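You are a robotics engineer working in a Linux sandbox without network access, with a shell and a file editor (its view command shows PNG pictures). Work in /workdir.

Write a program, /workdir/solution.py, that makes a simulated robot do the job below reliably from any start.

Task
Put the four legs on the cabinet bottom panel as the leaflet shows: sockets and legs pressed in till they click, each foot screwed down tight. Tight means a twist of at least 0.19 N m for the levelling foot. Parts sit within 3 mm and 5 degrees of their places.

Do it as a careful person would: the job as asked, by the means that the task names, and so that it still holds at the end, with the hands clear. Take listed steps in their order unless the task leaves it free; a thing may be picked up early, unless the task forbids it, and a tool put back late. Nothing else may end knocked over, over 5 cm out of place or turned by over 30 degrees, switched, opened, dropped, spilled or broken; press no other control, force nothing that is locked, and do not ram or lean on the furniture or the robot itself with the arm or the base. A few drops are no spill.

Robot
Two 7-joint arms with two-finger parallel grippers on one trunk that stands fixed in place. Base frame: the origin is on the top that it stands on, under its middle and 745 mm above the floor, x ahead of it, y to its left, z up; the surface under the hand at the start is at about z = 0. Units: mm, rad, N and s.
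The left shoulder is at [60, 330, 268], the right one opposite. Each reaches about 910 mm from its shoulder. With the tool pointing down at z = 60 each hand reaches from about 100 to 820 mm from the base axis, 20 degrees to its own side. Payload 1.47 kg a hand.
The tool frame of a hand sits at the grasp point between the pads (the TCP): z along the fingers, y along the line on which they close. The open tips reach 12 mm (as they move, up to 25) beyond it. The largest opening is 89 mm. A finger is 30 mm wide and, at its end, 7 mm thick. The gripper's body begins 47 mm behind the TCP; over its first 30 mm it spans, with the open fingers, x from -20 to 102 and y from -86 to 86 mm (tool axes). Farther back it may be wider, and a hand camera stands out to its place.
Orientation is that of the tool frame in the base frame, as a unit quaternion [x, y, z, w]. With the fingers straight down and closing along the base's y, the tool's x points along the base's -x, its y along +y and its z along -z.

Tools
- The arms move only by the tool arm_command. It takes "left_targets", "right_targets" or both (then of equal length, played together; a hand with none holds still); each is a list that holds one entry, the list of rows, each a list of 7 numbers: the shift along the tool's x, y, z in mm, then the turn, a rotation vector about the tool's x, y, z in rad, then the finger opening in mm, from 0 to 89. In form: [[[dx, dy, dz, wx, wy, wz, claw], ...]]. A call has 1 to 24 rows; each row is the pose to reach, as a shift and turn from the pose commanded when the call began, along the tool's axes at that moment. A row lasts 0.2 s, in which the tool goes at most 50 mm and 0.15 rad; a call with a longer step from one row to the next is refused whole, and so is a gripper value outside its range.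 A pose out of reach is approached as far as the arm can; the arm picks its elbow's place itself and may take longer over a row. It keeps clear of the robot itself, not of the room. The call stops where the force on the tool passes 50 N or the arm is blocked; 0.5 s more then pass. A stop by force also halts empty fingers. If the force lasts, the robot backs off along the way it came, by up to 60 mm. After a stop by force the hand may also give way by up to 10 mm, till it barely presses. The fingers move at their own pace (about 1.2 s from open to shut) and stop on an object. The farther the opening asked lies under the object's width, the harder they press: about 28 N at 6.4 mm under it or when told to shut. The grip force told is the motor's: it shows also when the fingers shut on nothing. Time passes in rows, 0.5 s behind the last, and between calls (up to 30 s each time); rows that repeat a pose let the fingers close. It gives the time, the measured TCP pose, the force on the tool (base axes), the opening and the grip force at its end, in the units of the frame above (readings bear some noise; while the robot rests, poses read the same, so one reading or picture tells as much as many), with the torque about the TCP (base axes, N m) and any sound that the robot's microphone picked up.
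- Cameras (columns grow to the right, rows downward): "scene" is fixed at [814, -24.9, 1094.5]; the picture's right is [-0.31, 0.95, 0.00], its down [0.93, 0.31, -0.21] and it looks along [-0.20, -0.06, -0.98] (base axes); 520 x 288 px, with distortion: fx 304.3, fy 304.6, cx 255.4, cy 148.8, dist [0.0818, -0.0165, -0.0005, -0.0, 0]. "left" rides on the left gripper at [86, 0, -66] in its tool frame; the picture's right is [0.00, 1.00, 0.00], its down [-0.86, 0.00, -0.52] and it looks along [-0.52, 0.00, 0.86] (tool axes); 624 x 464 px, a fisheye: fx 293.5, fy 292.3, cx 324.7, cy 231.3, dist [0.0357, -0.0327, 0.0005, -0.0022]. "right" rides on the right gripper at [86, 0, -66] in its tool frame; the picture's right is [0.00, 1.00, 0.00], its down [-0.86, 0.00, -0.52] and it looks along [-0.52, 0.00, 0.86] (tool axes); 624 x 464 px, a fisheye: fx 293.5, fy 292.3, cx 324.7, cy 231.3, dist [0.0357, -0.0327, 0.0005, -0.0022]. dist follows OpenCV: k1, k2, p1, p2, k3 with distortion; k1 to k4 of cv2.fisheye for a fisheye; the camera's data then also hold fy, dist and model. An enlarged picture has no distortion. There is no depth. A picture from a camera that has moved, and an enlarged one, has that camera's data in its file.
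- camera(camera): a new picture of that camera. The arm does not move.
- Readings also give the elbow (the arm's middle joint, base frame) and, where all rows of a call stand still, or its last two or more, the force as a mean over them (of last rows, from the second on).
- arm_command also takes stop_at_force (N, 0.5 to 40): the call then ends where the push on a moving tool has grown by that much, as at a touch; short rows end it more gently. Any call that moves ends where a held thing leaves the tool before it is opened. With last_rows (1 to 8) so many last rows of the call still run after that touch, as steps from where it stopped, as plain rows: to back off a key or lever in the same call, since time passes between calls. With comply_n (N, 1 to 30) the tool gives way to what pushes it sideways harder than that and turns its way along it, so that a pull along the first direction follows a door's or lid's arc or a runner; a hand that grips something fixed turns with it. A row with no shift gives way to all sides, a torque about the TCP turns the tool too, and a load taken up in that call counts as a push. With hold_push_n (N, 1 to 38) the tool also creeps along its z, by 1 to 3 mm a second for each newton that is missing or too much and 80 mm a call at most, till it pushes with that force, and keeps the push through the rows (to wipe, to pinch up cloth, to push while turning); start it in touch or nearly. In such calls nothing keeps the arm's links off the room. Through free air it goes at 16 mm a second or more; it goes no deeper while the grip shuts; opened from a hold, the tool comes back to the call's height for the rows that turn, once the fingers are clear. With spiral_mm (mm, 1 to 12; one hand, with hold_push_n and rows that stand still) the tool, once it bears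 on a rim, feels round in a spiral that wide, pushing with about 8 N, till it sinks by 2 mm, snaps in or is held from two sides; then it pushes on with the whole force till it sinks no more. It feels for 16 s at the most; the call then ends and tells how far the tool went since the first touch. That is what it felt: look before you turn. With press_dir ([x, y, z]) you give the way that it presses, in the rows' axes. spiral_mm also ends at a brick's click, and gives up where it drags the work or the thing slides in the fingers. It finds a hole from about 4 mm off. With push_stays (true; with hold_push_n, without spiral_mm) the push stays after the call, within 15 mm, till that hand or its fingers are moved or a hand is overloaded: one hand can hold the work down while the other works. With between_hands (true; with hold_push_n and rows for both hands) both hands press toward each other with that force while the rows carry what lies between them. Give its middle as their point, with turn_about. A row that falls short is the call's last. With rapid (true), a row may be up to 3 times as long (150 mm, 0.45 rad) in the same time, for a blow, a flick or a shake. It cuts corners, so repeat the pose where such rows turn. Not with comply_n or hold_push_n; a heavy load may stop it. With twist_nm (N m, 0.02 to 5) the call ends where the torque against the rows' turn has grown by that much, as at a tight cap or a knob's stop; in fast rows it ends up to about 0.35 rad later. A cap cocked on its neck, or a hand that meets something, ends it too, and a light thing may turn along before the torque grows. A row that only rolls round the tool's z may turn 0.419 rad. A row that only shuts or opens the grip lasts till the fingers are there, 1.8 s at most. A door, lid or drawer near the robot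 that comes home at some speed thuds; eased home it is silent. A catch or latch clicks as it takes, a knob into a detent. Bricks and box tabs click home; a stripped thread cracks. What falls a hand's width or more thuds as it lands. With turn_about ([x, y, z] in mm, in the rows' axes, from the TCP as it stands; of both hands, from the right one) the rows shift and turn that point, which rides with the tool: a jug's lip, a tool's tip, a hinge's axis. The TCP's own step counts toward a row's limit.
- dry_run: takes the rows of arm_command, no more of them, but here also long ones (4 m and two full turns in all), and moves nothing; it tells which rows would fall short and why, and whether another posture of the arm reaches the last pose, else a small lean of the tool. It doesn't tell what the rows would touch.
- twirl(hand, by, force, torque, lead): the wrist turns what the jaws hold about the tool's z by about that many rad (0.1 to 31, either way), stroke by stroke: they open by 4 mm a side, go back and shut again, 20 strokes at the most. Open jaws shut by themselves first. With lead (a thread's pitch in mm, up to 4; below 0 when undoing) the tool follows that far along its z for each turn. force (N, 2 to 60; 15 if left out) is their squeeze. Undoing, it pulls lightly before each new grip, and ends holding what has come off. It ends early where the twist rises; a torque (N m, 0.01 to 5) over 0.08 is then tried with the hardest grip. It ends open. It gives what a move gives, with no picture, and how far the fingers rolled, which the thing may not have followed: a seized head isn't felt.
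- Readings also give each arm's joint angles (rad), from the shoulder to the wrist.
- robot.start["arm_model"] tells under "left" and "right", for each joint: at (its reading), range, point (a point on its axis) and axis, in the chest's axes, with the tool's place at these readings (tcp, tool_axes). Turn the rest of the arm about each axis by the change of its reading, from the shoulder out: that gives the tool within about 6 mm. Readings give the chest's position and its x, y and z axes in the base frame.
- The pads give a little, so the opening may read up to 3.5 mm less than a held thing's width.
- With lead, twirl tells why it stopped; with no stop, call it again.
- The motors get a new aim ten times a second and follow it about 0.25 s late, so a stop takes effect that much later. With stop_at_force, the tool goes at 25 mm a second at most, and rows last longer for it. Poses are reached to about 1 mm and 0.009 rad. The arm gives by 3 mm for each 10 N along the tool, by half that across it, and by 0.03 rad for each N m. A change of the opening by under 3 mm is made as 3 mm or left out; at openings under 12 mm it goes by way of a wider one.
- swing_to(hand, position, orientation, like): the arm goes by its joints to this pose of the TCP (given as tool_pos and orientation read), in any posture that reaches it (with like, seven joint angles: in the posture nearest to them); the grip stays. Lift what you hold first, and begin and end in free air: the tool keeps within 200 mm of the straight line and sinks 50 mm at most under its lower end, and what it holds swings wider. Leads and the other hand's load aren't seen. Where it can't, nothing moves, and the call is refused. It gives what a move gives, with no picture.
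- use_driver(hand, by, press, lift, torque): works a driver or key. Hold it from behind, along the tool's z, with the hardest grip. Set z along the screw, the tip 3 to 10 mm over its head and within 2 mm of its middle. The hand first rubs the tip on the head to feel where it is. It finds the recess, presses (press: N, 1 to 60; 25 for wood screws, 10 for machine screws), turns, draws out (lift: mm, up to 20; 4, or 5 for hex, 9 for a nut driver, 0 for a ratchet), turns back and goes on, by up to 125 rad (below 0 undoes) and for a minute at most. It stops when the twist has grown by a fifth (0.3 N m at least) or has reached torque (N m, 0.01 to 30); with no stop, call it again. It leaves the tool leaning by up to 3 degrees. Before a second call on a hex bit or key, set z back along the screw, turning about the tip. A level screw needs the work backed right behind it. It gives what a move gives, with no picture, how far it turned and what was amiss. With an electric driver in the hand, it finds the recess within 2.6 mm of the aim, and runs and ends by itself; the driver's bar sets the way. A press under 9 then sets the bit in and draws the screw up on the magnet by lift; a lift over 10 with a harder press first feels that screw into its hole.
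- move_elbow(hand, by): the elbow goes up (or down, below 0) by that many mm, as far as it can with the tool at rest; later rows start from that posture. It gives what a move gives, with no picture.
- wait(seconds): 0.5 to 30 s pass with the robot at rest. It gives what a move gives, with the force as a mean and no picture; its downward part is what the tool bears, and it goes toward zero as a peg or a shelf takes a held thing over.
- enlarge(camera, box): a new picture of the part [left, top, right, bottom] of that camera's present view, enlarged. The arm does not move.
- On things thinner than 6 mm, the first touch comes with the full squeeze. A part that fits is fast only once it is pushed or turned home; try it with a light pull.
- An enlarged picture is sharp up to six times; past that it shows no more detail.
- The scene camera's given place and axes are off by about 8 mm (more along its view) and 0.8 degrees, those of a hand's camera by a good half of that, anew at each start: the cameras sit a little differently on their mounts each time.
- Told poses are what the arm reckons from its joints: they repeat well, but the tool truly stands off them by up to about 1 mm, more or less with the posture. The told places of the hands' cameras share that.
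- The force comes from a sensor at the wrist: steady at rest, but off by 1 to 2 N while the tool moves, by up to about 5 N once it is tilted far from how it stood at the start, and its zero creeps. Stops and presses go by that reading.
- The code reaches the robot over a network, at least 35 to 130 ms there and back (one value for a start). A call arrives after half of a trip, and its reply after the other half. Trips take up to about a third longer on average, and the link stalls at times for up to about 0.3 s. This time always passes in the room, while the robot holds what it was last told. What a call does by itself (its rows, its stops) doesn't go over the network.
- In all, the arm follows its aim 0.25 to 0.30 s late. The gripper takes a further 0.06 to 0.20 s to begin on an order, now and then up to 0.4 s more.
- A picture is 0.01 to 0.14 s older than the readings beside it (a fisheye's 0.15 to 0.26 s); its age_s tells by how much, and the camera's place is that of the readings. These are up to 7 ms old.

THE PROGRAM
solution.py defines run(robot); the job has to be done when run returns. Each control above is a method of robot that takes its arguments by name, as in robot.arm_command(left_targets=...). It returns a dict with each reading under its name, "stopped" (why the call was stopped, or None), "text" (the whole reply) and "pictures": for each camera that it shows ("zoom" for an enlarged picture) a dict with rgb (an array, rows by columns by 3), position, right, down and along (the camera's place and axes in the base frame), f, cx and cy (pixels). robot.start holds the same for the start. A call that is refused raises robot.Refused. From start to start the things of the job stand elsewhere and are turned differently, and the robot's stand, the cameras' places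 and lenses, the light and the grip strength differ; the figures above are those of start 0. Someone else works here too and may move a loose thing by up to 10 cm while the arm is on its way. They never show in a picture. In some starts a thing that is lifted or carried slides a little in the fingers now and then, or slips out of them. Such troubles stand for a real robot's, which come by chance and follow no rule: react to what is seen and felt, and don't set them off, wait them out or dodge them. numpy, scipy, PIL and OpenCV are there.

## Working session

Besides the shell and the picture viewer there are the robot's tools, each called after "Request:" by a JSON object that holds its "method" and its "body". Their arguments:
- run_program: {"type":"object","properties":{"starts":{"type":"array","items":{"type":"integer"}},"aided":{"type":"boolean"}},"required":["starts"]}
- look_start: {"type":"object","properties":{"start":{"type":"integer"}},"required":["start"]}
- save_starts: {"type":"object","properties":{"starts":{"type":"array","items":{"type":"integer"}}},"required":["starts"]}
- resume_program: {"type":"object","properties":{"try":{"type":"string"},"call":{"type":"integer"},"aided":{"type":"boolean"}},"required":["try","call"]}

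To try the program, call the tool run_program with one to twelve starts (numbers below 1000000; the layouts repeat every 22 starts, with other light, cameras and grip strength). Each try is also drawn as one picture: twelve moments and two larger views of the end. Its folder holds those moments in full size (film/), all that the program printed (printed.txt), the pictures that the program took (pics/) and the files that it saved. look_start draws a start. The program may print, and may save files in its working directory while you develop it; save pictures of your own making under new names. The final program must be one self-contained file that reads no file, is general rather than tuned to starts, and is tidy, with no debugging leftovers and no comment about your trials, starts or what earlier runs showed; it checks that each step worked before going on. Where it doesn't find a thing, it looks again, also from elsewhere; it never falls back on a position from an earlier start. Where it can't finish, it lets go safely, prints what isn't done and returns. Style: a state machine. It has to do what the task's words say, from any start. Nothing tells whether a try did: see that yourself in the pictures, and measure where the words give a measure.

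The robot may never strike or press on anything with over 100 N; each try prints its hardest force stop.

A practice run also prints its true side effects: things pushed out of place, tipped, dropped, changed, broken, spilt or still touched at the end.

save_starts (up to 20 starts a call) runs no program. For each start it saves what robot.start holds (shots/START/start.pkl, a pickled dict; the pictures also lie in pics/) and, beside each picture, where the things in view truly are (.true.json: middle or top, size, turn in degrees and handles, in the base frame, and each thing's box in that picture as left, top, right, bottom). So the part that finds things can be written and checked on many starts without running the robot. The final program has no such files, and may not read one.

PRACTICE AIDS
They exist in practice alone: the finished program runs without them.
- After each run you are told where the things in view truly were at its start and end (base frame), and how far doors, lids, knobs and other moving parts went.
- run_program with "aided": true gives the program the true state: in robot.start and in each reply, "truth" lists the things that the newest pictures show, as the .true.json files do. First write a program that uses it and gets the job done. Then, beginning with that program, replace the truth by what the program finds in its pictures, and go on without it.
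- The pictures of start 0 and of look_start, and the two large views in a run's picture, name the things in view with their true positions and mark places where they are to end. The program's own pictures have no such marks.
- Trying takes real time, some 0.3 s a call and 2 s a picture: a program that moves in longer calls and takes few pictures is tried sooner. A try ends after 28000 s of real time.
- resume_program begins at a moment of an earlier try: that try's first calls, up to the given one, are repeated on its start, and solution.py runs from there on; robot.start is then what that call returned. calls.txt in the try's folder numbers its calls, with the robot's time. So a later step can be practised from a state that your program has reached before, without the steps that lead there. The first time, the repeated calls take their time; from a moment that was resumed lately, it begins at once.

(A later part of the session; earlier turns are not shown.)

Request:
{"method": "run_program", "body": {"starts": [202,206,102,50], "aided": true}}

```text
start 202: the program ran to its end; ended at 826 s after 596 calls; force stops 0; side effects: none; picture: runs/064_start202/film.png
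truly, at the start (base frame, mm): leg socket middle [580.0, -471.0, 31.0], turned 90.0 degrees; cabinet leg middle [390.0, -471.0, 59.0], turned 90.0 degrees; levelling foot middle [485.0, -471.0, 27.0], turned 90.0 degrees; leg socket middle [580.0, -379.0, 31.0], turned 90.0 degrees; cabinet leg middle [390.0, -379.0, 59.0], turned 90.0 degrees; levelling foot middle [485.0, -379.0, 27.0], turned 90.0 degrees; leg socket middle [573.0, 243.0, 31.0], turned 91.0 degrees; cabinet leg middle [383.0, 240.0, 59.0], turned 91.0 degrees; levelling foot middle [478.0, 241.0, 27.0], turned 91.0 degrees; leg socket middle [572.0, 335.0, 31.0], turned 91.0 degrees; cabinet leg middle [382.0, 332.0, 59.0], turned 91.0 degrees; levelling foot middle [477.0, 333.0, 27.0], turned 91.0 degrees; leg holder middle [485.0, -425.0, 11.0], turned 90.0 degrees; cabinet base leaflet middle [192.0, -38.0, 133.0], turned 87.0 degrees; cabinet bottom panel middle [485.0, -75.0, 9.0], turned 90.0 degrees; leg holder middle [477.0, 287.0, 11.0], turned 91.0 degrees
truly, at the end (base frame, mm): leg socket middle [404.0, -245.0, 27.0], turned 90.0 degrees; cabinet leg middle [404.0, -245.0, 79.0], turned 90.0 degrees; levelling foot middle [404.0, -245.0, 129.0], turned 93.0 degrees; leg socket middle [564.0, -245.0, 27.0], turned 90.0 degrees; cabinet leg middle [564.0, -246.0, 79.0], turned 90.0 degrees; levelling foot middle [564.0, -246.0, 129.0], turned 101.0 degrees; leg socket middle [565.0, 94.0, 27.0], turned 90.0 degrees; cabinet leg middle [565.0, 94.0, 79.0], turned 87.0 degrees; levelling foot middle [565.0, 94.0, 129.0], turned 91.0 degrees; leg socket middle [405.0, 95.0, 27.0], turned 90.0 degrees; cabinet leg middle [405.0, 95.0, 79.0], turned 82.0 degrees; levelling foot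 middle [405.0, 95.0, 129.0], turned 105.0 degrees; leg holder middle [477.0, 287.0, 11.0], turned 91.0 degrees; leg holder middle [485.0, -425.0, 11.0], turned 90.0 degrees
truly, parts that move: vice handle turns from 0 (shut) to 4900 (open) degrees: 0 at the start, 0 to 0 on the way, 0 at the end
held moved the near right socket # 144 [ 0.05 -0.14  0.03] [4.41 0.   0.  ] 0.76
heard pop tighten the far left foot # 328
heard pop screw the near left foot # 406
heard pop align the far right foot # 448
calls 596 looks 97

start 206: the program ran to its end; ended at 861 s after 588 calls; force stops 0; side effects: none; picture: runs/064_start206/film.png
truly, at the start (base frame, mm): leg socket middle [582.0, -595.0, 31.0], turned 84.0 degrees; cabinet leg middle [393.0, -575.0, 59.0], turned 84.0 degrees; levelling foot middle [487.0, -585.0, 27.0], turned 84.0 degrees; leg socket middle [591.0, -504.0, 31.0], turned 84.0 degrees; cabinet leg middle [403.0, -484.0, 59.0], turned 84.0 degrees; levelling foot middle [497.0, -494.0, 27.0], turned 84.0 degrees; leg socket middle [578.0, 134.0, 31.0], turned 86.0 degrees; cabinet leg middle [388.0, 148.0, 59.0], turned 86.0 degrees; levelling foot middle [483.0, 141.0, 27.0], turned 86.0 degrees; leg socket middle [584.0, 226.0, 31.0], turned 86.0 degrees; cabinet leg middle [395.0, 239.0, 59.0], turned 86.0 degrees; levelling foot middle [489.0, 233.0, 27.0], turned 86.0 degrees; cabinet bottom panel middle [485.0, -175.0, 9.0], turned 90.0 degrees; cabinet base leaflet middle [196.0, -52.0, 133.0], turned 89.0 degrees; leg holder middle [486.0, 187.0, 11.0], turned 86.0 degrees; leg holder middle [492.0, -540.0, 11.0], turned 84.0 degrees
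truly, at the end (base frame, mm): leg socket middle [404.0, -345.0, 27.0], turned 90.0 degrees; cabinet leg middle [404.0, -345.0, 79.0], turned 90.0 degrees; levelling foot middle [404.0, -345.0, 129.0], turned 100.0 degrees; leg socket middle [564.0, -345.0, 27.0], turned 90.0 degrees; cabinet leg middle [564.0, -345.0, 79.0], turned 90.0 degrees; levelling foot middle [564.0, -345.0, 129.0], turned 100.0 degrees; leg socket middle [565.0, -6.0, 27.0], turned 90.0 degrees; cabinet leg middle [565.0, -5.0, 79.0], turned 90.0 degrees; levelling foot middle [565.0, -5.0, 129.0], turned 99.0 degrees; leg socket middle [405.0, -5.0, 27.0], turned 90.0 degrees; cabinet leg middle [405.0, -5.0, 79.0], turned 90.0 degrees; levelling foot middle [405.0, -5.0, 129.0], turned 99.0 degrees; leg holder middle [486.0, 187.0, 11.0], turned 86.0 degrees; leg holder middle [492.0, -540.0, 11.0], turned 84.0 degrees; cabinet base leaflet middle [196.0, -52.0, 133.0], turned 89.0 degrees
heard pop align the far left foot # 266
heard pop align the far right foot # 421
calls 588 looks 94

start 102: the program ran to its end; ended at 880 s after 624 calls; force stops 0; side effects: none; picture: runs/064_start102/film.png
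truly, at the start (base frame, mm): leg socket middle [580.0, -521.0, 31.0], turned 90.0 degrees; cabinet leg middle [390.0, -521.0, 59.0], turned 90.0 degrees; levelling foot middle [485.0, -521.0, 27.0], turned 90.0 degrees; leg socket middle [580.0, -429.0, 31.0], turned 90.0 degrees; cabinet leg middle [390.0, -429.0, 59.0], turned 90.0 degrees; levelling foot middle [485.0, -429.0, 27.0], turned 90.0 degrees; leg socket middle [574.0, 187.0, 31.0], turned 89.0 degrees; cabinet leg middle [384.0, 191.0, 59.0], turned 89.0 degrees; levelling foot middle [479.0, 189.0, 27.0], turned 89.0 degrees; leg socket middle [576.0, 279.0, 31.0], turned 89.0 degrees; cabinet leg middle [386.0, 283.0, 59.0], turned 89.0 degrees; levelling foot middle [481.0, 281.0, 27.0], turned 89.0 degrees; cabinet base leaflet middle [179.0, -33.0, 133.0], turned 87.0 degrees; cabinet bottom panel middle [485.0, -125.0, 9.0], turned 90.0 degrees; leg holder middle [480.0, 235.0, 11.0], turned 89.0 degrees; leg holder middle [485.0, -475.0, 11.0], turned 90.0 degrees
truly, at the end (base frame, mm): leg socket middle [405.0, -295.0, 27.0], turned 90.0 degrees; cabinet leg middle [405.0, -295.0, 79.0], turned 90.0 degrees; levelling foot middle [405.0, -295.0, 129.0], turned 99.0 degrees; leg socket middle [565.0, -295.0, 27.0], turned 90.0 degrees; cabinet leg middle [565.0, -295.0, 79.0], turned 68.0 degrees; levelling foot middle [565.0, -295.0, 129.0], turned 78.0 degrees; leg socket middle [565.0, 45.0, 27.0], turned 90.0 degrees; cabinet leg middle [565.0, 45.0, 79.0], turned 90.0 degrees; levelling foot middle [565.0, 45.0, 129.0], turned 100.0 degrees; leg socket middle [405.0, 45.0, 27.0], turned 90.0 degrees; cabinet leg middle [405.0, 45.0, 79.0], turned 88.0 degrees; levelling foot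 middle [405.0, 45.0, 129.0], turned 98.0 degrees; leg holder middle [485.0, -475.0, 11.0], turned 90.0 degrees; leg holder middle [480.0, 235.0, 11.0], turned 89.0 degrees; cabinet base leaflet middle [185.0, -35.0, 133.0], turned 89.0 degrees
truly, parts that move: vice handle turns from 0 (shut) to 4900 (open) degrees: 0 at the start, 0 to 0 on the way, 0 at the end
heard pop align the far left foot # 271
  in set_foot # 374
At the near left foot: its stud doesn't go in
heard pop screw the near left foot # 426
calls 624 looks 94

start 50: the program ran to its end; ended at 861 s after 633 calls; force stops 0; side effects: none; picture: runs/064_start50/film.png
truly, at the start (base frame, mm): leg socket middle [589.0, -478.0, 31.0], turned 96.0 degrees; cabinet leg middle [400.0, -496.0, 59.0], turned 96.0 degrees; levelling foot middle [494.0, -487.0, 27.0], turned 96.0 degrees; leg socket middle [580.0, -386.0, 31.0], turned 96.0 degrees; cabinet leg middle [391.0, -405.0, 59.0], turned 96.0 degrees; levelling foot middle [485.0, -396.0, 27.0], turned 96.0 degrees; leg socket middle [577.0, 233.0, 31.0], turned 87.0 degrees; cabinet leg middle [387.0, 244.0, 59.0], turned 87.0 degrees; levelling foot middle [482.0, 238.0, 27.0], turned 87.0 degrees; leg socket middle [582.0, 325.0, 31.0], turned 87.0 degrees; cabinet leg middle [392.0, 336.0, 59.0], turned 87.0 degrees; levelling foot middle [487.0, 330.0, 27.0], turned 87.0 degrees; cabinet bottom panel middle [485.0, -75.0, 9.0], turned 90.0 degrees; cabinet base leaflet middle [193.0, -24.0, 133.0], turned 81.0 degrees; leg holder middle [490.0, -441.0, 11.0], turned 96.0 degrees; leg holder middle [485.0, 284.0, 11.0], turned 87.0 degrees
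truly, at the end (base frame, mm): leg socket middle [405.0, -245.0, 27.0], turned 90.0 degrees; cabinet leg middle [405.0, -245.0, 79.0], turned 90.0 degrees; levelling foot middle [405.0, -245.0, 129.0], turned 101.0 degrees; leg socket middle [565.0, -246.0, 27.0], turned 90.0 degrees; cabinet leg middle [565.0, -246.0, 79.0], turned 89.0 degrees; levelling foot middle [565.0, -246.0, 129.0], turned 99.0 degrees; leg socket middle [565.0, 94.0, 27.0], turned 90.0 degrees; cabinet leg middle [565.0, 95.0, 79.0], turned 89.0 degrees; levelling foot middle [565.0, 95.0, 129.0], turned 101.0 degrees; leg socket middle [405.0, 95.0, 27.0], turned 90.0 degrees; cabinet leg middle [405.0, 95.0, 79.0], turned 90.0 degrees; levelling foot middle [405.0, 95.0, 129.0], turned 98.0 degrees; leg holder middle [485.0, 284.0, 11.0], turned 87.0 degrees; leg holder middle [490.0, -441.0, 11.0], turned 96.0 degrees
truly, parts that move: vice handle turns from 0 (shut) to 4900 (open) degrees: 0 at the start, 0 to 0 on the way, 0 at the end
heard pop align the far left foot # 277
heard pop align the far right foot # 449
heard pop tighten the far right foot # 511
calls 633 looks 109
```

```bash
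cd /workdir; ls; ls runs 2>/dev/null | tail; wc -l src/*; cat src/50_job.py
```

```text
dev
pics
runs
shots
solution.py
src
start0
062_start207
062_start210
063_start102
063_start202
063_start206
063_start210
064_start102
064_start202
064_start206
064_start50
   56 src/10_head.py
  115 src/20_shapes.py
  324 src/30_vision.py
  207 src/40_arm.py
  159 src/45_parts.py
  536 src/50_job.py
 1397 total
# ---------------------------------------------------------------- the job

OPEN = 76.0
LOOKOUT_Z, CLEAR_Z = 300.0, 200.0
HOLDER_Y = 350.0                   # from the panel's middle
BOTH_REACH = 110.0                 # in y, either way
THREAD, THREAD_PITCH = 9.0, 3.0
TIGHT = 0.25                       # N m
SWEEP = 2.35                       # of the wrist joint either way
MOST_VISITS = 12                   # to one state for one part


@dataclass(eq=False)
class Task:
    kind: Kind
    arm: Arm
    end: int   # of the panel: 1 is the far one, -1 the near one
    placed: bool = False   # it has entered its seat
    fast: bool = False     # it clicked, or it is tight
    done: bool = False
    last_seen: np.ndarray = None
    knob_down: float = None   # the height of the TCP with the finger tips on a foot that is screwed home

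    def __str__(self):
        return f"the {'far' if self.end > 0 else 'near'} {self.arm.name} {self.kind.name}"

    def spot(self, z):
        return spot_on(self.arm.panel, self.end * CORNER_X, self.arm.side * CORNER_Y, z)

    def slot(self):
        return spot_on(self.arm.holder, self.kind.slot_x, -self.end * self.arm.side * SLOT_Y, self.kind.stored_top)

    def whereabouts(self):
        return self.spot(self.kind.fitted_top) if self.done else self.slot()


class State(Enum):
    CALIBRATE = auto()
    PLAN = auto()
    FIND = auto()
    GRIP = auto()
    AIM = auto()
    ALIGN = auto()
    PRESS_SOCKET = auto()
    PRESS_LEG = auto()
    SET_FOOT = auto()
    SCREW = auto()
    RESEAT_LEG = auto()
    TIGHTEN = auto()
    VERIFY = auto()
    RECOVER = auto()
    SEARCH = auto()
    INSPECT = auto()
    PICK_UP = auto()
    SET_DOWN = auto()
    GIVE_UP = auto()
    PARK = auto()
    END = auto()


FITTING = {SOCKETS: State.PRESS_SOCKET, LEGS: State.PRESS_LEG, FEET: State.SET_FOOT}
AFTER_SETBACK = {State.CALIBRATE: State.CALIBRATE, State.GIVE_UP: State.PARK, State.PARK: State.END}


class Job:
    """The state machine. Each state is the method of that name, and returns the next state."""

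    def __init__(self, robot):
        self.arms = [Arm(robot, name) for name in ("left", "right")]
        self.tasks = [Task(kind, arm, end) for kind in (SOCKETS, LEGS, FEET) for arm in self.arms for end in (1, -1)]
        self.task = self.tasks[0]
        self.arm = self.task.arm   # the one at work
        self.part = self.seat = self.hold = None
        self.strips, self.leads = [], []   # where to look for a lost part

    @property
    def kind(self):
        return self.task.kind

    def run(self):
        state, visits = State.CALIBRATE, Counter()
        while state is not State.END:
            visits[self.task, state] += 1
            if visits[self.task, state] > MOST_VISITS:
                state = State.GIVE_UP
            try:
                state = getattr(self, state.name.lower())()
            except Setback as setback:
                print(f"At {self.task}: {setback}")
                state = AFTER_SETBACK.get(state, State.RECOVER)

    # -------- finding the boards

    def seek(self, arm, shape, half, top, ys):
        for y in ys:
            arm.travel(arm.within_reach(np.array([485.0, y])), LOOKOUT_Z, facing(), LOOKOUT_Z)
            for match in find_boards(arm.look(), shape, half, top):
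                if match.share > 0.68 and abs(match.pose[Y] - y) < 200:
                    return match.pose
        raise Setback("a board isn't to be seen")

    def seek_panel(self, arm):
        y = -75.0 if arm.panel is None else arm.panel[Y]
        arm.panel = self.seek(arm, PANEL, PANEL_HALF, PANEL_TOP, y + arm.side * np.array([60.0, 150.0, -40.0]))

    def seek_holder(self, arm):
        ys = arm.panel[Y] + arm.side * (HOLDER_Y + np.array([0.0, -80.0, 40.0]))
        arm.holder = self.seek(arm, HOLDER, HOLDER_HALF, HOLDER_TOP, ys)

    def stand_by(self, arm):
        y = -75.0 if arm.panel is None else arm.panel[Y]
        arm.travel([485.0, y + arm.side * HOLDER_Y], LOOKOUT_Z, facing(), LOOKOUT_Z)
        arm.settle()

    def hand_over(self, arm):
        if arm is not self.arm:
            self.stand_by(self.arm)
            self.arm = arm

    def calibrate(self):
        for arm in self.arms:
            arm.face()
            self.stand_by(arm)
        for arm in (arm for arm in self.arms if arm.holder is None):
            self.seek_panel(arm)
            views = []
            for z in (200.0, 130.0):
                arm.travel(spot_on(arm.panel, 0.0, arm.side * (300 - z), z), z, facing(), CLEAR_Z)
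                views.append(arm.look())
            arm.travel(spot_on(arm.panel, 0.0, arm.side * CORNER_Y, 0.0), 260.0, facing(), 260.0)
            for wrist in SWEEP * np.array([-1, -1 / 3, 1 / 3, 1]):
                arm.wind(wrist)
                arm.stand()
                views.append(arm.look())
            arm.face()
            result = calibrate(views, arm.panel)
            if result is None:
                raise Setback("the pictures of the panel don't agree")
            arm.mount, arm.panel = result
            self.seek_holder(arm)
        return State.PLAN

    def plan(self):
        waiting = [task for task in self.tasks if not task.done]
        if not waiting:
            return State.PARK
        self.task = waiting[0]
        self.seat, self.task.last_seen = self.task.spot(self.kind.seat_top), self.task.slot()
        return State.FIND

    # -------- fetching a part

    def look_down_on(self, guess, span=7, **options):
        self.hand_over(self.task.arm)
        self.arm.travel(guess, guess[Z] + 75, facing(guess[YAW]), CLEAR_Z)
        return locate(self.arm.look(), self.kind.shape, guess, span, **{"free": self.kind.free, **options})

    def find(self):
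        self.hand_over(self.task.arm)
        self.stand_by(self.arm)
        self.arm.claw = OPEN
        match = self.look_down_on(self.task.slot())
        if match.share < 0.55:
            self.seek_holder(self.arm)
            match = self.look_down_on(self.task.slot())
        if match.share < 0.55:
            return self.begin_search()
        self.part = match.pose
        return State.GRIP

    def grip(self):
        arm, kind, part = self.arm, self.kind, self.part
        arm.claw = OPEN
        arm.go(part[:3] + (FINGER_REACH + 10) * UP, facing(part[YAW]), within=1.0)
        if arm.lower(part[Z] + kind.grip_rise, 6):
            raise Setback("the fingers met something")
        arm.go(part[:3] + kind.grip_rise * UP, within=0.7)
        match = locate(arm.look(), kind.shape, part, 5, (*kind.free, Z))
        if match.share < 0.45 or apart(match.pose, part) > 4:
            raise Setback("it has gone")
        arm.set_claw(0.0)
        if abs(arm.gap - kind.width) > 3:
            raise Setback("the grip failed")
        self.hold = Hold.of(arm, part, match.pose)
        if self.task.placed:
            return FITTING[kind]
        arm.rise(arm.position[Z] + 30, step=10)
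        return State.AIM

    def aim(self):
        arm, kind = self.arm, self.kind
        guess = self.task.spot(kind.seat_top)
        arm.travel(guess, kind.aim_z, facing(guess[YAW]), max(kind.aim_z, 170.0))
        view = arm.look()
        self.hold.follow(arm, view, kind)
        if self.hold.askew:
            return State.SET_DOWN
        match = locate(view, kind.seat, guess, 7, kind.free)
        if match.share < (0.7 if kind is SOCKETS else 0.45):
            self.seek_panel(arm)
            return State.AIM
        self.seat = match.pose
        arm.panel[:2] += (match.pose - guess)[:2]
        return State.ALIGN

    def align(self):
        arm, kind = self.arm, self.kind
        arm.go(*self.hold.tool_for(self.seat + np.r_[(kind.length + 7) * UP, 0, 0, 0]), within=0.5)
        view = arm.look()
        if kind is not SOCKETS and not self.over_socket(view):
            return State.AIM
        slid = self.hold.follow(arm, view, kind)
        return State.SET_DOWN if self.hold.askew else State.ALIGN if slid else FITTING[kind]

    def over_socket(self, view):
        """Whether the socket under a held leg or foot still stands where it stood."""
        socket = pose_at(*self.seat[:2], SOCKETS.fitted_top, self.arm.panel[YAW])
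        match = locate(view, FLANGE_FRONT, socket, 3)
        return match.share > 0.8 and apart(match.pose, socket) < 4

    # -------- fitting it

    def over_home(self):
        """How far the held part's top stands above where it is to end."""
        return self.hold.pose(self.arm)[Z] - self.kind.fitted_top

    def let_go(self):
        self.arm.set_claw(self.kind.width + 20)
        self.hold = None

    def enter(self, rim):
        """Lowers the held part into its seat, and feels round for it if it stays on the rim."""
        arm = self.arm
        if self.task.placed:
            return
        arm.last_sound = None
        if not arm.lower(arm.position[Z] - self.over_home() - 2, 4, step=2):
            raise Setback("nothing takes it")
        try:
            if self.over_home() > rim:
                arm.push(8, rows=5, comply_n=1.5)
            if self.over_home() > rim:
                arm.push(22, spiral_mm=3)
        finally:
            self.task.placed = self.over_home() <= rim or arm.clicked
        if not self.task.placed:
            raise Setback("it doesn't go in")

    def press_socket(self):
        self.enter(rim=9.0)
        for force in (16, 28, 37):
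            if not self.arm.clicked:
                self.arm.push(force, comply_n=1.5)
        self.task.fast = self.arm.clicked
        self.let_go()
        return State.VERIFY

    def click_leg(self):
        if not self.arm.clicked:
            self.arm.push(23, rows=10)
        if not self.arm.clicked:
            self.arm.push(32, comply_n=1.5)

    def press_leg(self):
        self.enter(rim=10.0)
        self.click_leg()
        self.task.fast = self.arm.clicked
        self.let_go()
        return State.VERIFY

    def set_foot(self):
        """Lets the foot go with its stud in the leg, short of the thread, where the grip could lever the leg out."""
        arm = self.arm
        arm.stand()
        in_air = arm.force
        for _ in range(6):
            arm.lower(arm.position[Z] - self.over_home() + THREAD + 4, 2.5, step=1.5)
            if self.over_home() < THREAD + 10:
                break
            arm.stand()
            toward_hole = (arm.force - in_air) * [1, 1, 0]
            arm.move(arm.position + 4 * UP + toward_hole / max(np.linalg.norm(toward_hole), 0.8))
        else:
            raise Setback("its stud doesn't go in")
        view = arm.look()
        if not self.over_socket(view):
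            raise Setback("nothing takes it")
        arm.jaw_middle = view.in_tool(fit([view], FOOT, self.hold.pose(arm), (X, Y, Z)).pose[:3])[Y]
        self.part = self.seat[:2] - self.hold.offset[Y] * arm.axes[:2, Y]
        self.let_go()
        return State.SCREW

    def touch_knob(self, highest, lowest):
        """Sets the finger tips on the knob from above, and tells the force that was read in free air."""
        arm = self.arm
        arm.go([*self.part[:2], highest + 4.5], within=0.8)
        in_air = arm.force[Z]
        if not arm.lower(lowest - 3, 1.5, step=1):
            raise Setback("the knob isn't there")
        return in_air

    def over_knob(self):
        """Narrows the fingers over the knob, and tells how high and how low the TCP may be when they touch it."""
        lowest = self.task.knob_down or self.kind.fitted_top + THREAD + FINGER_REACH
        self.arm.rise(lowest + 16)
        self.arm.claw = 38.0
        return lowest + 10, lowest

    def screw(self):
        """Runs the foot down with the finger tips on its top: a grip from the sides could lever the leg out."""
        arm, task = self.arm, self.task
        task.placed = True
        highest, lowest = self.over_knob()
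        for _ in range(12):
            if arm.popped:
                break
            arm.wind(-SWEEP)
            in_air = self.touch_knob(highest, lowest)
            task.knob_down = task.knob_down or min(arm.position[Z], lowest + 2) - THREAD
            needed = (arm.position[Z] - task.knob_down) / THREAD_PITCH * 2 * np.pi / 0.75 + 0.3
            arm.roll(np.clip(needed, 0.8, 2 * SWEEP), hold_push_n=max(2.6 + in_air, 1.0))
            highest = lowest = arm.position[Z]
            arm.rise(highest + 7, step=4)
            if needed < 2 * SWEEP and not arm.popped:
                return State.TIGHTEN
        return State.RESEAT_LEG

    def reseat_leg(self):
        """Presses on the foot till its leg clicks again: a leg that has popped turns along with it."""
        heights = self.over_knob()
        self.arm.face(self.seat[YAW])
        self.touch_knob(*heights)
        self.arm.last_sound = "pop" if self.arm.popped else None
        self.click_leg()
        return State.SCREW

    def straddle_knob(self):
        """Brings the open fingers down beside the knob, both equally far from it."""
        arm = self.arm
        knob = pose_at(*self.seat[:2], self.kind.fitted_top)
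        arm.claw = 68.0
        arm.face(self.seat[YAW])
        arm.go([*self.part[:2], knob[Z] + FINGER_REACH + 6], facing(self.seat[YAW]), within=1.0)
        if arm.lower(knob[Z] - 1, 3):
            raise Setback("the fingers met something")
        arm.stand()
        for _ in range(10):
            view = arm.look()
            match = locate(view, FOOT, knob, 3, (X, Y, Z))
            if match.share < 0.5:
                raise Setback("the knob isn't there")
            miss = arm.axes.T @ (match.pose[:3] - arm.position)
            miss[Y:] = view.in_tool(match.pose[:3])[Y] - arm.jaw_middle, 0.0
            if abs(miss[Y]) < 0.2 and abs(miss[X]) < 1.5:
                return
            arm.nudge(miss * [0.6, 0.8, 0.0])

    def tighten(self):
        arm = self.arm
        self.straddle_knob()
        slack = arm.twist
        for opening in (60.0, 57.0, 0.0):
            arm.set_claw(opening)
        for _ in range(16):
            if arm.popped or arm.twist - slack > TIGHT:
                break
            arm.roll(0.05)
        self.task.fast = arm.twist - slack > TIGHT
        slipped = arm.popped
        self.let_go()
        arm.rise(self.kind.fitted_top + FINGER_REACH + 8, step=25)
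        if arm.popped:
            return State.RESEAT_LEG
        if slipped:
            return State.TIGHTEN
        return State.VERIFY if self.task.fast else State.SCREW

    def verify(self):
        arm, kind, task = self.arm, self.kind, self.task
        arm.rise(kind.fitted_top + 60, step=25)
        arm.face(self.seat[YAW])
        home = pose_at(*self.seat[:2], kind.fitted_top, self.seat[YAW])
        options = {"free": (*kind.free, Z), "rises": (0.0, 4.0, 8.0)}
        match = self.look_down_on(home, 4, **options)
        if match.share < 0.5 or apart(match.pose, home) > 3:
            self.seek_panel(arm)
            self.seat, home = task.spot(kind.seat_top), task.spot(kind.fitted_top)
            match = self.look_down_on(home, **options)
        if match.share < 0.5 and task.fast:
            raise Setback("it isn't to be seen in its place")
        if match.share < 0.5:
            task.placed, task.last_seen = False, home
            return self.begin_search()
        if task.fast and not arm.popped and np.linalg.norm(match.pose[:3] - home[:3]) < 6:
            task.done = True
            return State.PLAN
        self.part = match.pose
        return State.SCREW if kind is FEET else State.GRIP

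    # -------- when things go wrong

    def recover(self):
        arm, task = self.arm, self.task
        arm.stand()
        if self.hold and arm.holding and not task.placed:
            arm.rise(self.kind.aim_z, step=20)
            return State.SET_DOWN if self.hold.askew else State.AIM
        if self.hold:
            self.hold, task.last_seen = None, arm.position
        at_seat = task.placed or arm is task.arm and apart(arm.position, self.seat) < 20
        self.withdraw()
        return State.VERIFY if at_seat else State.FIND

    def withdraw(self):
        """Opens the fingers just clear of what is between them, and takes the hand up and away."""
        arm = self.arm
        arm.set_claw(min(max(arm.claw, arm.gap + 16), 89.0))
        if tilt_of(-arm.axes[:, Z]) > 0.2:
            arm.move(arm.position - APPROACH * arm.axes[:, Z], step=15)
        arm.straighten()
        arm.set_claw(OPEN)

    def spare_spot(self):
        """The free middle of the panel, or as near to it as both hands get."""
        panel = self.task.arm.panel
        return pose_at(panel[X], np.clip(panel[Y], -BOTH_REACH, BOTH_REACH), PANEL_TOP)

    def known_things(self):
        return ([(PANEL, self.arm.panel)] + [(HOLDER, arm.holder) for arm in self.arms]
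                + [(task.kind.loose, task.whereabouts()) for task in self.tasks if task is not self.task])

    def over_boards(self, y):
        """The y nearest to this one at which the hand keeps off what may stand beside the table."""
        return np.clip(y, self.arms[1].holder[Y] - 30, self.arms[0].holder[Y] + 30)

    def begin_search(self, leads=()):
        ys = self.task.last_seen[Y] + self.task.arm.side * np.array([0.0, -180.0, 180.0, -360.0, 360.0, -540.0])
        self.strips, self.leads = [y for y in ys if abs(y - self.over_boards(y)) < 120], list(leads)
        return self.next_look()

    def next_look(self):
        return State.INSPECT if self.leads else State.SEARCH if self.strips else State.GIVE_UP

    def look_round(self, spot, z, tiles, span, guesses=()):
        """Looks at a spot from three sides with the hand that is nearer, and tells how the lost part might lie."""
        own, shape = self.task.arm, self.kind.loose
        beyond = own.side * (spot[Y] - self.spare_spot()[Y]) < -40
        self.hand_over(next(arm for arm in self.arms if (arm is not own) == beyond))
        arm, views = self.arm, []
        arm.claw = OPEN
        for dx, dy in ((-60, 0), (40, 80), (40, -80)):
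            place = np.array([np.clip(spot[X], 470.0, 570.0) + dx, self.over_boards(spot[Y] + dy)])
            arm.travel(arm.within_reach(place), z, facing(), z)
            views.append(arm.look())
            for thing in self.known_things():
                views[-1].blank(*thing)
        spins = 6 if YAW in self.kind.free else 1
        return fit_loose(views, shape, [*guesses, *guess_loose(views, shape, spins, tiles, span)])

    def search(self):
        """Looks over the next strip of the table for the lost part."""
        y = self.strips.pop(0)
        tiles = [np.array([x, y + dy]) for x in np.linspace(LEAFLET_X + 45, BRINK_X - 45, 4) for dy in (-48.0, 48.0)]
        for match in self.look_round([520.0, y], LOOKOUT_Z, tiles, 50):
            if match.evidence > 30 and len(self.leads) < 2 and all(apart(match.pose, at) > 40 for at in self.leads):
                self.leads.append(match.pose)
        return self.next_look()

    def inspect(self):
        """Looks closely where the lost part may lie."""
        lead = self.leads.pop(0)
        middle = middle_of(self.kind.loose, lead)
        matches = self.look_round(middle, 240.0, [middle], 35, [lead])
        if not matches or matches[0].evidence < 70:
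            return self.next_look()
        part = self.part = self.task.last_seen = matches[0].pose
        if tilt_of(axes_of(part)[:, Z]) < 0.12 and apart(part, self.spare_spot()) < 30:
            yaw = wrap(part[YAW], np.pi) if YAW in self.kind.free else 0.0
            match = self.look_down_on(pose_at(*part[:2], PANEL_TOP + self.kind.length, yaw))
            if match.share > 0.55:
                self.part = match.pose
                return State.GRIP
        return State.PICK_UP

    def pick_up(self):
        """Takes a fallen part as it lies."""
        arm = self.arm
        arm.claw = self.kind.opening
        way = arm.first_way(self.part, ways_to_pick(self.kind, self.part, Terrain(self.known_things())))
        if way is None:
            print(f"At {self.task}: the hand can't get at where it lies")
            return self.next_look()
        position, axes = way
        arm.lean_in(position - APPROACH * axes[:, Z], axes)
        arm.move(position, step=3, stop_at_force=5)
        if np.linalg.norm(arm.position - position) > 8:
            raise Setback("the fingers met something")
        arm.set_claw(0.0)
        if not arm.holding:
            raise Setback("the grip failed")
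        self.hold = Hold.of(arm, self.part, self.part, askew=True)
        arm.rise(arm.position[Z] + 30, step=10)
        return State.SET_DOWN

    def set_down(self):
        """Stands the held part on the panel to be gripped anew, or lays it there if it can't be turned so far."""
        arm, spot = self.arm, self.spare_spot()
        ways = ways_to_set_down(self.kind, self.hold, spot, self.task.arm.side, Terrain(self.known_things()))
        way = arm.first_way(spot, ways)
        if way is None or not arm.holding:
            raise Setback("it can't be set down")
        position, axes = way
        arm.lean_in(position + 16 * UP, axes)
        arm.lower(position[Z] - 8, 3, step=1.2)
        self.task.last_seen, self.hold = self.hold.pose(arm), None
        self.withdraw()
        return self.begin_search([self.task.last_seen])

    # -------- the end

    def give_up(self):
        print("Not done:", ", ".join(str(task) for task in self.tasks if not task.done))
        if self.hold and self.arm.holding and not self.task.placed:
            self.set_down()
        else:
            self.withdraw()
        return State.PARK

    def park(self):
        for arm in self.arms:
            self.stand_by(arm)
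        return State.END


def run(robot):
    Job(robot).run()
```

```bash
cd /workdir; cat src/10_head.py src/40_arm.py; cat dev/build.sh dev/lg.sh; for r in runs/064*; do echo $r; grep -c RESEAT $r/printed.txt; grep -n "At the\|RESEAT" $r/printed.txt; done
```

```text
"""Fits four sockets, four legs and four levelling feet to a cabinet's bottom panel.

Lengths are in mm, angles in rad and forces in N. A pose of a thing is the array
[x, y, z, yaw, pitch, roll] of the middle of its top face in the base frame.
"""
import re
from collections import Counter
from dataclasses import dataclass
from enum import Enum, auto
from itertools import product

import cv2
import numpy as np
from scipy import ndimage
from scipy.optimize import least_squares
from scipy.spatial.transform import Rotation

X, Y, Z, YAW, PITCH, ROLL = range(6)
ASIDE, UP = np.array([0.0, 1.0, 0.0]), np.array([0.0, 0.0, 1.0])
TOOL_DOWN = np.diag([-1.0, 1.0, -1.0])


def turn(axis, angle):
    return Rotation.from_rotvec(np.asarray(axis, float) * angle).as_matrix()


def wrap(angle, period=2 * np.pi):
    return (angle + period / 2) % period - period / 2


def pose_at(x, y, z, yaw=0.0):
    return np.array([x, y, z, yaw, 0.0, 0.0])


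def axes_of(pose):
    return Rotation.from_euler("ZYX", pose[3:]).as_matrix()


def pose_of(top, axes):
    return np.r_[top, Rotation.from_matrix(axes).as_euler("ZYX")]


def tilt_of(direction):
    return float(np.arccos(np.clip(direction[Z], -1.0, 1.0)))


def spot_on(pose, x, y, z):
    """The upright pose at (x, y) in the axes of a board and at height z."""
    spot = pose[:3] + axes_of(pose) @ [x, y, 0.0]
    return pose_at(spot[X], spot[Y], z, pose[YAW])


def apart(a, b):
    return float(np.hypot(a[X] - b[X], a[Y] - b[Y]))


# ---------------------------------------------------------------- moving

MOST_ROWS = 22
FINGER_REACH = 24.0   # of half open fingers beyond the TCP
PALM, WRIST = 47.0, 247.0   # behind the TCP
HOVER_Z = 255.0       # at which the hand can turn any way with a part in it
REACH = 620.0         # of the wrist from the shoulder, with the elbow still well over the leaflet
SHOULDER_X, SHOULDER_Y = 60.0, 330.0
UPPER_ARM_ROLL = {"left": 0.0, "right": -0.7}   # of the third joint


class Setback(Exception):
    """A step didn't go as it should."""


def facing(yaw=0.0):
    """The tool's axes with the fingers down and the camera on the side away from the robot."""
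    return turn(UP, np.pi + yaw) @ TOOL_DOWN


def yaw_of(axes):
    return float(np.arctan2(axes[X, Y], -axes[Y, Y]))


class Arm:
    """One arm with its gripper and camera. It keeps its own idea of where the boards lie."""

    def __init__(self, robot, name):
        self.robot, self.name = robot, name
        self.side = 1 if name == "left" else -1
        self.shoulder = np.array([SHOULDER_X, self.side * SHOULDER_Y])
        self.mount = np.zeros(6)
        self.panel = self.holder = None
        self.jaw_middle = 0.0   # along the tool's y, as the camera sees it
        self.claw = 89.0
        self.last_sound = None
        self.pressed = False
        self.note(robot.start)

    def note(self, reply):
        self.position = np.array(reply[f"{self.name}_tool_pos"], float)
        self.axes = Rotation.from_quat(reply[f"{self.name}_orientation"]).as_matrix()
        self.force = np.array(reply[f"{self.name}_force"], float)
        self.twist = reply[f"{self.name}_wrist_torque"][Z]
        self.gap = reply[f"{self.name}_finger_gap"]
        self.joints = np.array(reply[f"{self.name}_joint angles"], float)
        self.wrist = -self.side * self.joints[6]
        for sound in re.findall("snap|pop", str(reply.get("heard"))):
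            self.last_sound = sound

    @property
    def holding(self):
        return self.claw == 0 and self.gap > 20

    @property
    def clicked(self):
        return self.last_sound == "snap"

    @property
    def popped(self):
        return self.last_sound == "pop"

    def look(self):
        return View(self.robot.camera(camera=self.name)["pictures"][self.name], self.mount, self.gap)

    def play(self, steps, **options):
        """Runs rows of shifts and turns, and tells whether a touch that was asked for ended them."""
        rows = [[*map(float, step), float(self.claw)] for step in steps]
        try:
            reply = self.robot.arm_command(**{f"{self.name}_targets": [rows]}, **options)
        except self.robot.Refused as refusal:
            raise Setback(refusal) from refusal
        self.note(reply)
        stopped = reply["stopped"]
        if stopped and not re.search("as was asked|it sank", stopped):
            raise Setback(stopped)
        return bool(stopped)

    def stand(self, rows=2, **options):
        return self.play(np.zeros((rows, 6)), **options)

    def set_claw(self, opening):
        self.claw = opening
        self.stand()

    def push(self, force, rows=7, **options):
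        self.pressed = not self.stand(rows, hold_push_n=force, **options)

    def turn_to(self, axes):
        return Rotation.from_matrix(self.axes.T @ axes).as_rotvec()

    def move(self, position, axes=None, step=40.0, rest=1, **options):
        shift = self.axes.T @ (position - self.position)
        twist = np.zeros(3) if axes is None else self.turn_to(axes)
        twist[np.abs(twist) < 0.0055] = 0.0
        count = int(np.clip(np.ceil(max(np.linalg.norm(shift) / step, np.linalg.norm(twist) / 0.12)), 1, MOST_ROWS))
        shares = np.minimum(np.arange(1, count + rest + 1) / count, 1.0)
        return self.play(np.outer(shares, np.r_[shift, twist]), **options)

    def nudge(self, shift):
        """Makes a small shift along the tool's axes by a detour, as the arm ignores steps under 1 mm."""
        aim = np.r_[shift, 0.0, 0.0, 0.0]
        detour = aim + [0.0, -np.copysign(3.0, shift[Y]), 0.0, 0.0, 0.0, 0.0]
        self.play([detour, detour, aim, aim])

    def go(self, position, axes=None, within=3.0, step=40.0):
        """Moves in a straight line and corrects till the tool is there."""
        position = np.array(position[:3], float)
        axes = self.axes if axes is None else axes
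        for _ in range(5):
            miss = np.abs(position - self.position)
            turned = np.abs(self.turn_to(axes)).max() < 0.006 + 0.005 * within
            if turned and miss[:2].max() <= within and miss[Z] <= within + 0.5:
                return
            if turned and miss.max() < 1.5:
                self.nudge(self.axes.T @ (position - self.position))
            else:
                self.move(position, axes, step)
        if np.linalg.norm(position - self.position) > within + 2:
            raise Setback(f"the {self.name} hand doesn't reach {position.round()}")

    def at_height(self, z):
        return np.array([self.position[X], self.position[Y], z])

    def rise(self, z, step=40.0):
        """Goes straight up. A hard push leaves the commanded pose deep down, so one long row follows it."""
        if self.pressed:
            self.pressed = False
            self.move(self.position + 45 * UP, step=48, rest=0)
        if self.position[Z] < z - 3:
            self.move(self.at_height(z), step=step, rest=0)

    def settle(self):
        """Takes the working posture. Rolled less, the right shoulder's housing brushes the leaflet;
        rolled much more, an arm can't press smoothly at the panel's near corners."""
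        roll = UPPER_ARM_ROLL[self.name]
        if abs(self.joints[2] - roll) < 0.15:
            return
        heading = float(np.arctan2(*(self.position[:2] - self.shoulder)[::-1]))
        try:
            self.note(self.robot.swing_to(hand=self.name, position=self.position.tolist(),
                                          orientation=Rotation.from_matrix(self.axes).as_quat().tolist(),
                                          like=[heading - roll, -0.15, roll, 2.0, 0.0, 1.3, heading]))
        except self.robot.Refused as refusal:
            print(f"The {self.name} arm keeps its posture: {refusal}")

    def travel(self, spot, z, axes, over):
        """Goes to height z above a spot, and crosses over at no less than the height over."""
        if apart(self.position, spot) > 15:
            self.rise(over)
            self.go([spot[X], spot[Y], max(z, over)], axes, within=12.0)
        self.go([spot[X], spot[Y], z], axes)

    def lower(self, z, force, step=4.0):
        """Goes straight down to z, and tells whether it touched something on the way."""
        return self.move(self.at_height(z), step=step, rest=0, stop_at_force=force)

    def roll(self, angle, step=0.4, **options):
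        count = int(np.ceil(abs(angle) / step))
        self.play(np.outer(np.arange(1, count + 1) / count, [0, 0, 0, 0, 0, angle]), **options)

    def wind(self, wrist):
        """Rolls the tool about its own axis till the wrist joint stands at this angle."""
        if abs(wrist - self.wrist) > 0.05:
            self.roll(wrist - self.wrist)

    def wrist_for(self, yaw):
        """The angle of the wrist joint, within its limits, that gives the upright tool this yaw."""
        wanted = self.axes.T @ facing(yaw)[:, X]
        return wrap(self.wrist + np.arctan2(wanted[Y], wanted[X]))

    def face(self, yaw=0.0):
        self.wind(self.wrist_for(yaw))

    def straighten(self):
        """Goes up out of the way, and sets the tool upright and facing ahead."""
        self.rise(HOVER_Z, step=25)
        self.go(self.position, facing(yaw_of(self.axes)), within=12.0)
        self.face()

    def within_reach(self, spot):
        """The place nearest to a spot over which the hand can stand high."""
        return self.shoulder + (spot[:2] - self.shoulder) * min(1.0, REACH / apart(spot, self.shoulder))

    def can_reach(self, position, axes):
        """Whether the arm can turn the upright tool to these axes, and then bring it to the position."""
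        wrist = position - WRIST * axes[:, Z]
        if apart(wrist, self.shoulder) + max(0.0, 290 - wrist[Z]) / 2 > REACH + 10:
            return False
        roll, twist = self.wrist_for(yaw_of(axes)) - self.wrist, self.turn_to(axes)
        shifts = np.outer([0, 0, 0, 1], self.axes.T @ (position - self.position))
        rows = np.c_[shifts, [UP * roll / 2, UP * roll, twist, twist], np.full(4, self.claw)]
        return "every row is in reach" in self.robot.dry_run(**{f"{self.name}_targets": [rows.tolist()]})["text"]

    def first_way(self, spot, ways):
        """Goes high over a spot, and tells the first of the ways (position, axes) that it can reach, or None."""
        self.straighten()
        self.go([*self.within_reach(spot), HOVER_Z], within=12.0)
        return next((way for way in ways if self.can_reach(*way)), None)

    def lean_in(self, position, axes):
        """Turns the tool high over a position, and comes straight down to it."""
        self.face(yaw_of(axes))
        self.go([*position[:2], HOVER_Z], axes, within=8.0)
        self.go(position, axes, within=1.0, step=25)


#!/bin/bash
cd /workdir
if [ "$1" = final ]; then cat src/*.py > solution.py; else cat src/*.py dev/dbg.py $1 > solution.py; fi
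python3 -c "import ast;ast.parse(open('solution.py').read())" && python3 -m pyflakes solution.py 2>/dev/null | head
#!/bin/bash
# lg.sh run from to
awk -v a=$2 -v b=$3 'match($0,/#[0-9]+ /){n=substr($0,RSTART+1,RLENGTH-2)+0} n>=a&&n<=b' /workdir/runs/$1/log.txt | /workdir/dev/short.sh ${4:-200} | head -90
runs/064_start102
0
3:At the near left foot: its stud doesn't go in
runs/064_start202
0
runs/064_start206
0
runs/064_start50
0
```

```bash
cd /workdir; ls runs/064_start102; for r in runs/064*; do echo $r; grep -ci "reseat" $r/log.txt; grep -in "reseat\|pop" $r/log.txt | cut -c1-200; done; cat dev/dbg.py | head -80
```

```text
calls.txt
film
film.png
log.txt
pics
printed.txt
solution.py
views.pkl
runs/064_start102
0
398:  #271 351.3 l n7 [0. 0. 0. 0. 0. 0. 0.] {'hold_push_n': 4, 'spiral_mm': 2.5} -> [565.5, 45.0, 159.4] tilt[4 6] F[0.0, 0.4, 0.5] T[-0.1, -0.01, -0.01] g55.4 j7 0.58 e[0.35 0.44 0.20] stopped in ro
592:  #426 589.8 l n5 [ 0.   0.   0.   0.   0.   1.7 38. ] {'hold_push_n': np.float64(2.7)} -> [404.0, 45.9, 174.8] tilt[ 2 -4] F[-0.9, 0.5, 3.2] T[0.08, 0.05, -0.01] g38.5 j7 0.65 e[0.29 -0.02 0.40] 
runs/064_start202
0
469:  #328 434.2 l n1 [0.   0.   0.   0.   0.   0.05 0.  ]  -> [564.7, 94.6, 148.4] tilt[-3 -4] F[-0.4, 0.0, -0.1] T[0.09, 0.0, -0.01] g55.7 j7 0.20 e[0.25 0.37 0.21]  HEARD pop
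571:  #406 553.2 l n10 [ 0.    0.    0.    0.    0.    3.93 38.  ] {'hold_push_n': np.float64(2.8000000000000003)} -> [404.2, 95.5, 174.4] tilt[-1  2] F[-0.1, -0.6, 2.0] T[-0.07, -0.1, -0.01] g38.1 j7
632:  #448 602.7 r n7 [0. 0. 0. 0. 0. 0. 0.] {'hold_push_n': 4, 'spiral_mm': 2.5} -> [564.8, -245.5, 159.4] tilt[-8 -2] F[0.5, -0.1, 0.4] T[-0.02, 0.04, 0.0] g55.7 j7 0.09 e[0.54 0.23 -0.40] stopped i
runs/064_start206
0
393:  #266 360.5 l n7 [0. 0. 0. 0. 0. 0. 0.] {'hold_push_n': 4, 'spiral_mm': 2.5} -> [565.8, -5.1, 159.7] tilt[-4  4] F[0.0, -0.4, 0.9] T[-0.03, 0.0, 0.01] g55.6 j7 0.64 e[0.48 0.53 0.13] stopped in r
588:  #421 612.3 r n7 [0. 0. 0. 0. 0. 0. 0.] {'hold_push_n': 4, 'spiral_mm': 2.5} -> [563.5, -345.5, 160.0] tilt[-6  4] F[0.6, -0.2, 0.7] T[0.05, 0.03, 0.0] g55.6 j7 -0.12 e[0.42 0.21 -0.48] stopped i
runs/064_start50
0
404:  #277 353.4 l n7 [0. 0. 0. 0. 0. 0. 0.] {'hold_push_n': 4, 'spiral_mm': 2.5} -> [565.1, 94.1, 159.5] tilt[-8 -2] F[0.0, -0.1, 1.1] T[-0.01, -0.03, 0.01] g55.6 j7 0.49 e[0.21 0.37 0.25] stopped in
622:  #449 608.9 r n7 [0. 0. 0. 0. 0. 0. 0.] {'hold_push_n': 4, 'spiral_mm': 2.5} -> [565.6, -244.6, 159.6] tilt[-4 -6] F[-0.2, 0.9, 1.0] T[-0.17, 0.01, -0.01] g55.6 j7 0.10 e[0.54 0.23 -0.39] stopped
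706:  #511 703.8 r n2 [0. 0. 0. 0. 0. 0. 0.]  -> [564.4, -244.9, 149.1] tilt[-4 -8] F[0.2, 1.2, 0.6] T[-0.2, 0.1, -0.01] g55.6 j7 0.17 e[0.17 0.23 -0.00]  HEARD pop


# ================= development logging (not part of the final program)
import pickle as _pickle
np.set_printoptions(precision=2, suppress=True, linewidth=250)
_D = dict(state='', task='', views=[], calls=0, truth={})
_LOG = open('log.txt', 'w')
def _log(*a):
    print(*a, file=_LOG, flush=True)
def _tell(truth):
    out = []
    for t in truth or []:
        if 'centre' in t: out.append((t['name'], t['centre'], t.get('yaw'), t.get('tilt')))
    return out
class _Robot:
    def __init__(s, r): s.r = r; s.start = r.start; s.Refused = r.Refused
    def __getattr__(s, n):
        f = getattr(s.r, n)
        def call(**k):
            r = f(**k); _D['calls'] += 1; _D['reply'] = r
            if n == 'arm_command':
                h = 'left' if 'left_targets' in k else 'right'; rows = k[h + '_targets'][0]
                o = {a: b for a, b in k.items() if 'targets' not in a}
                R = Rotation.from_quat(r[h + '_orientation']).as_matrix()
                _log(f"  #{_D['calls']} {r['time_s']} {h[0]} n{len(rows)} {np.array(rows[-1])} {o or ''} -> {r[h+'_tool_pos']} tilt{np.round(R[:2,2]*1000).astype(int)} F{r[h+'_force']} T{r[h+'_wrist_torque']} g{r[h+'_finger_gap']} j7 {r[h+'_joint angles'][6]:.2f} e[{r[h+'_joint angles'][0]:.2f} {r[h+'_joint angles'][1]:.2f} {r[h+'_joint angles'][2]:.2f}]",
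                     (r['stopped'] or '')[:110], 'HEARD ' + str(r['heard']) if r.get('heard') else '')
            elif n == 'swing_to': _log(f"  #{_D['calls']} swing", np.array(k['like']), '->', r[k['hand']+'_joint angles'], r[k['hand']+'_tool_pos'], r[k['hand']+'_elbow'], r['stopped'])
            elif r.get('heard'): _log('  HEARD', n, r['heard'])
            if r.get('heard') and r['heard'] != 'snap': print('heard', r['heard'], _D['state'], _D['task'], '#', _D['calls'])
            return r
        return call
_look = Arm.look
def _lk(self):
    v = _look(self); r = _D['reply']; p = r['pictures'][self.name]
    import cv2 as _c
    n = len(_D['views'])
    job = _D['job']
    meta = dict(n=n, call=_D['calls'], state=_D['state'], task=_D['task'], arm=self.name, mount=self.mount.copy(), gap=self.gap, position=self.position, axes=self.axes,
                pic={k: p[k] for k in p if k != 'rgb'}, truth=_tell(r.get('truth')), hold=None if job.hold is None else (job.hold.offset.copy(), job.hold.axes.copy()),
                part=job.part, seat=job.seat, panel=None if self.panel is None else self.panel.copy(), holder=self.holder)
    _D['views'].append(meta)
    _pickle.dump(_D['views'], open('views.pkl', 'wb'))
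    near = [t for t in meta['truth'] if np.hypot(t[1][0] - self.position[0], t[1][1] - self.position[1]) < 45]
    _log(f"  #{_D['calls']} look {n} {self.name}", near or '')
    return v
Arm.look = _lk
_locate = locate
_refit = refit_held
def refit_held(view, shape, pose, free):
    m = _refit(view, shape, pose, free)
    d = m.pose - pose
    _log('     held moved', d[:3], np.degrees(d[3:]), 'share %.2f' % m.share)
    if np.abs(d[:3]).max() > 2.2 or np.abs(d[3:]).max() > .025 or m.share < .55: print('held moved', _D['task'], '#', _D['calls'], d[:3], np.degrees(d[3:]), round(m.share, 2))
    return m
def locate(view, shape, pose, span, free=(X, Y), rises=(0.0,)):
    m = _locate(view, shape, pose, span, free, rises)
    if _D['state'] == 'tighten': _log('     off centre', round(view.in_tool(m.pose[:3])[Y] - _D['job'].arm.jaw_middle, 2))
    name = [k for k, v in globals().items() if v is shape]
    _log('     locate', name[:1], m.pose[:3], np.degrees(m.pose[3:]), 'moved', (m.pose - pose)[:3], 'share %.2f' % m.share)
    return m
_fb = find_boards
def find_boards(*a):
    ms = _fb(*a); _log('     boards', [(m.pose[:4], round(m.share, 2)) for m in ms]); return ms
_cal = calibrate
def calibrate(*a):
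    r = _cal(*a); _log('     calibrate', r and (r[0][:3], r[0][3:] * 1000, r[1])); return r
def _wrap_state(name):
    f = getattr(Job, name)
    def g(self):
        _D.update(state=name, task=str(self.task), job=self); _log(name.upper(), self.task)
        try: return f(self)
        except Setback as e:
            _log('SETBACK', e); print('  in', name, '#', _D['calls']); raise
    setattr(Job, name, g)
for _s in State:
    if _s is not State.END: _wrap_state(_s.name.lower())
_run = run
def run(robot):
    _run(_Robot(robot)); print('calls', _D['calls'], 'looks', len(_D['views']))
_fl = fit_loose
```

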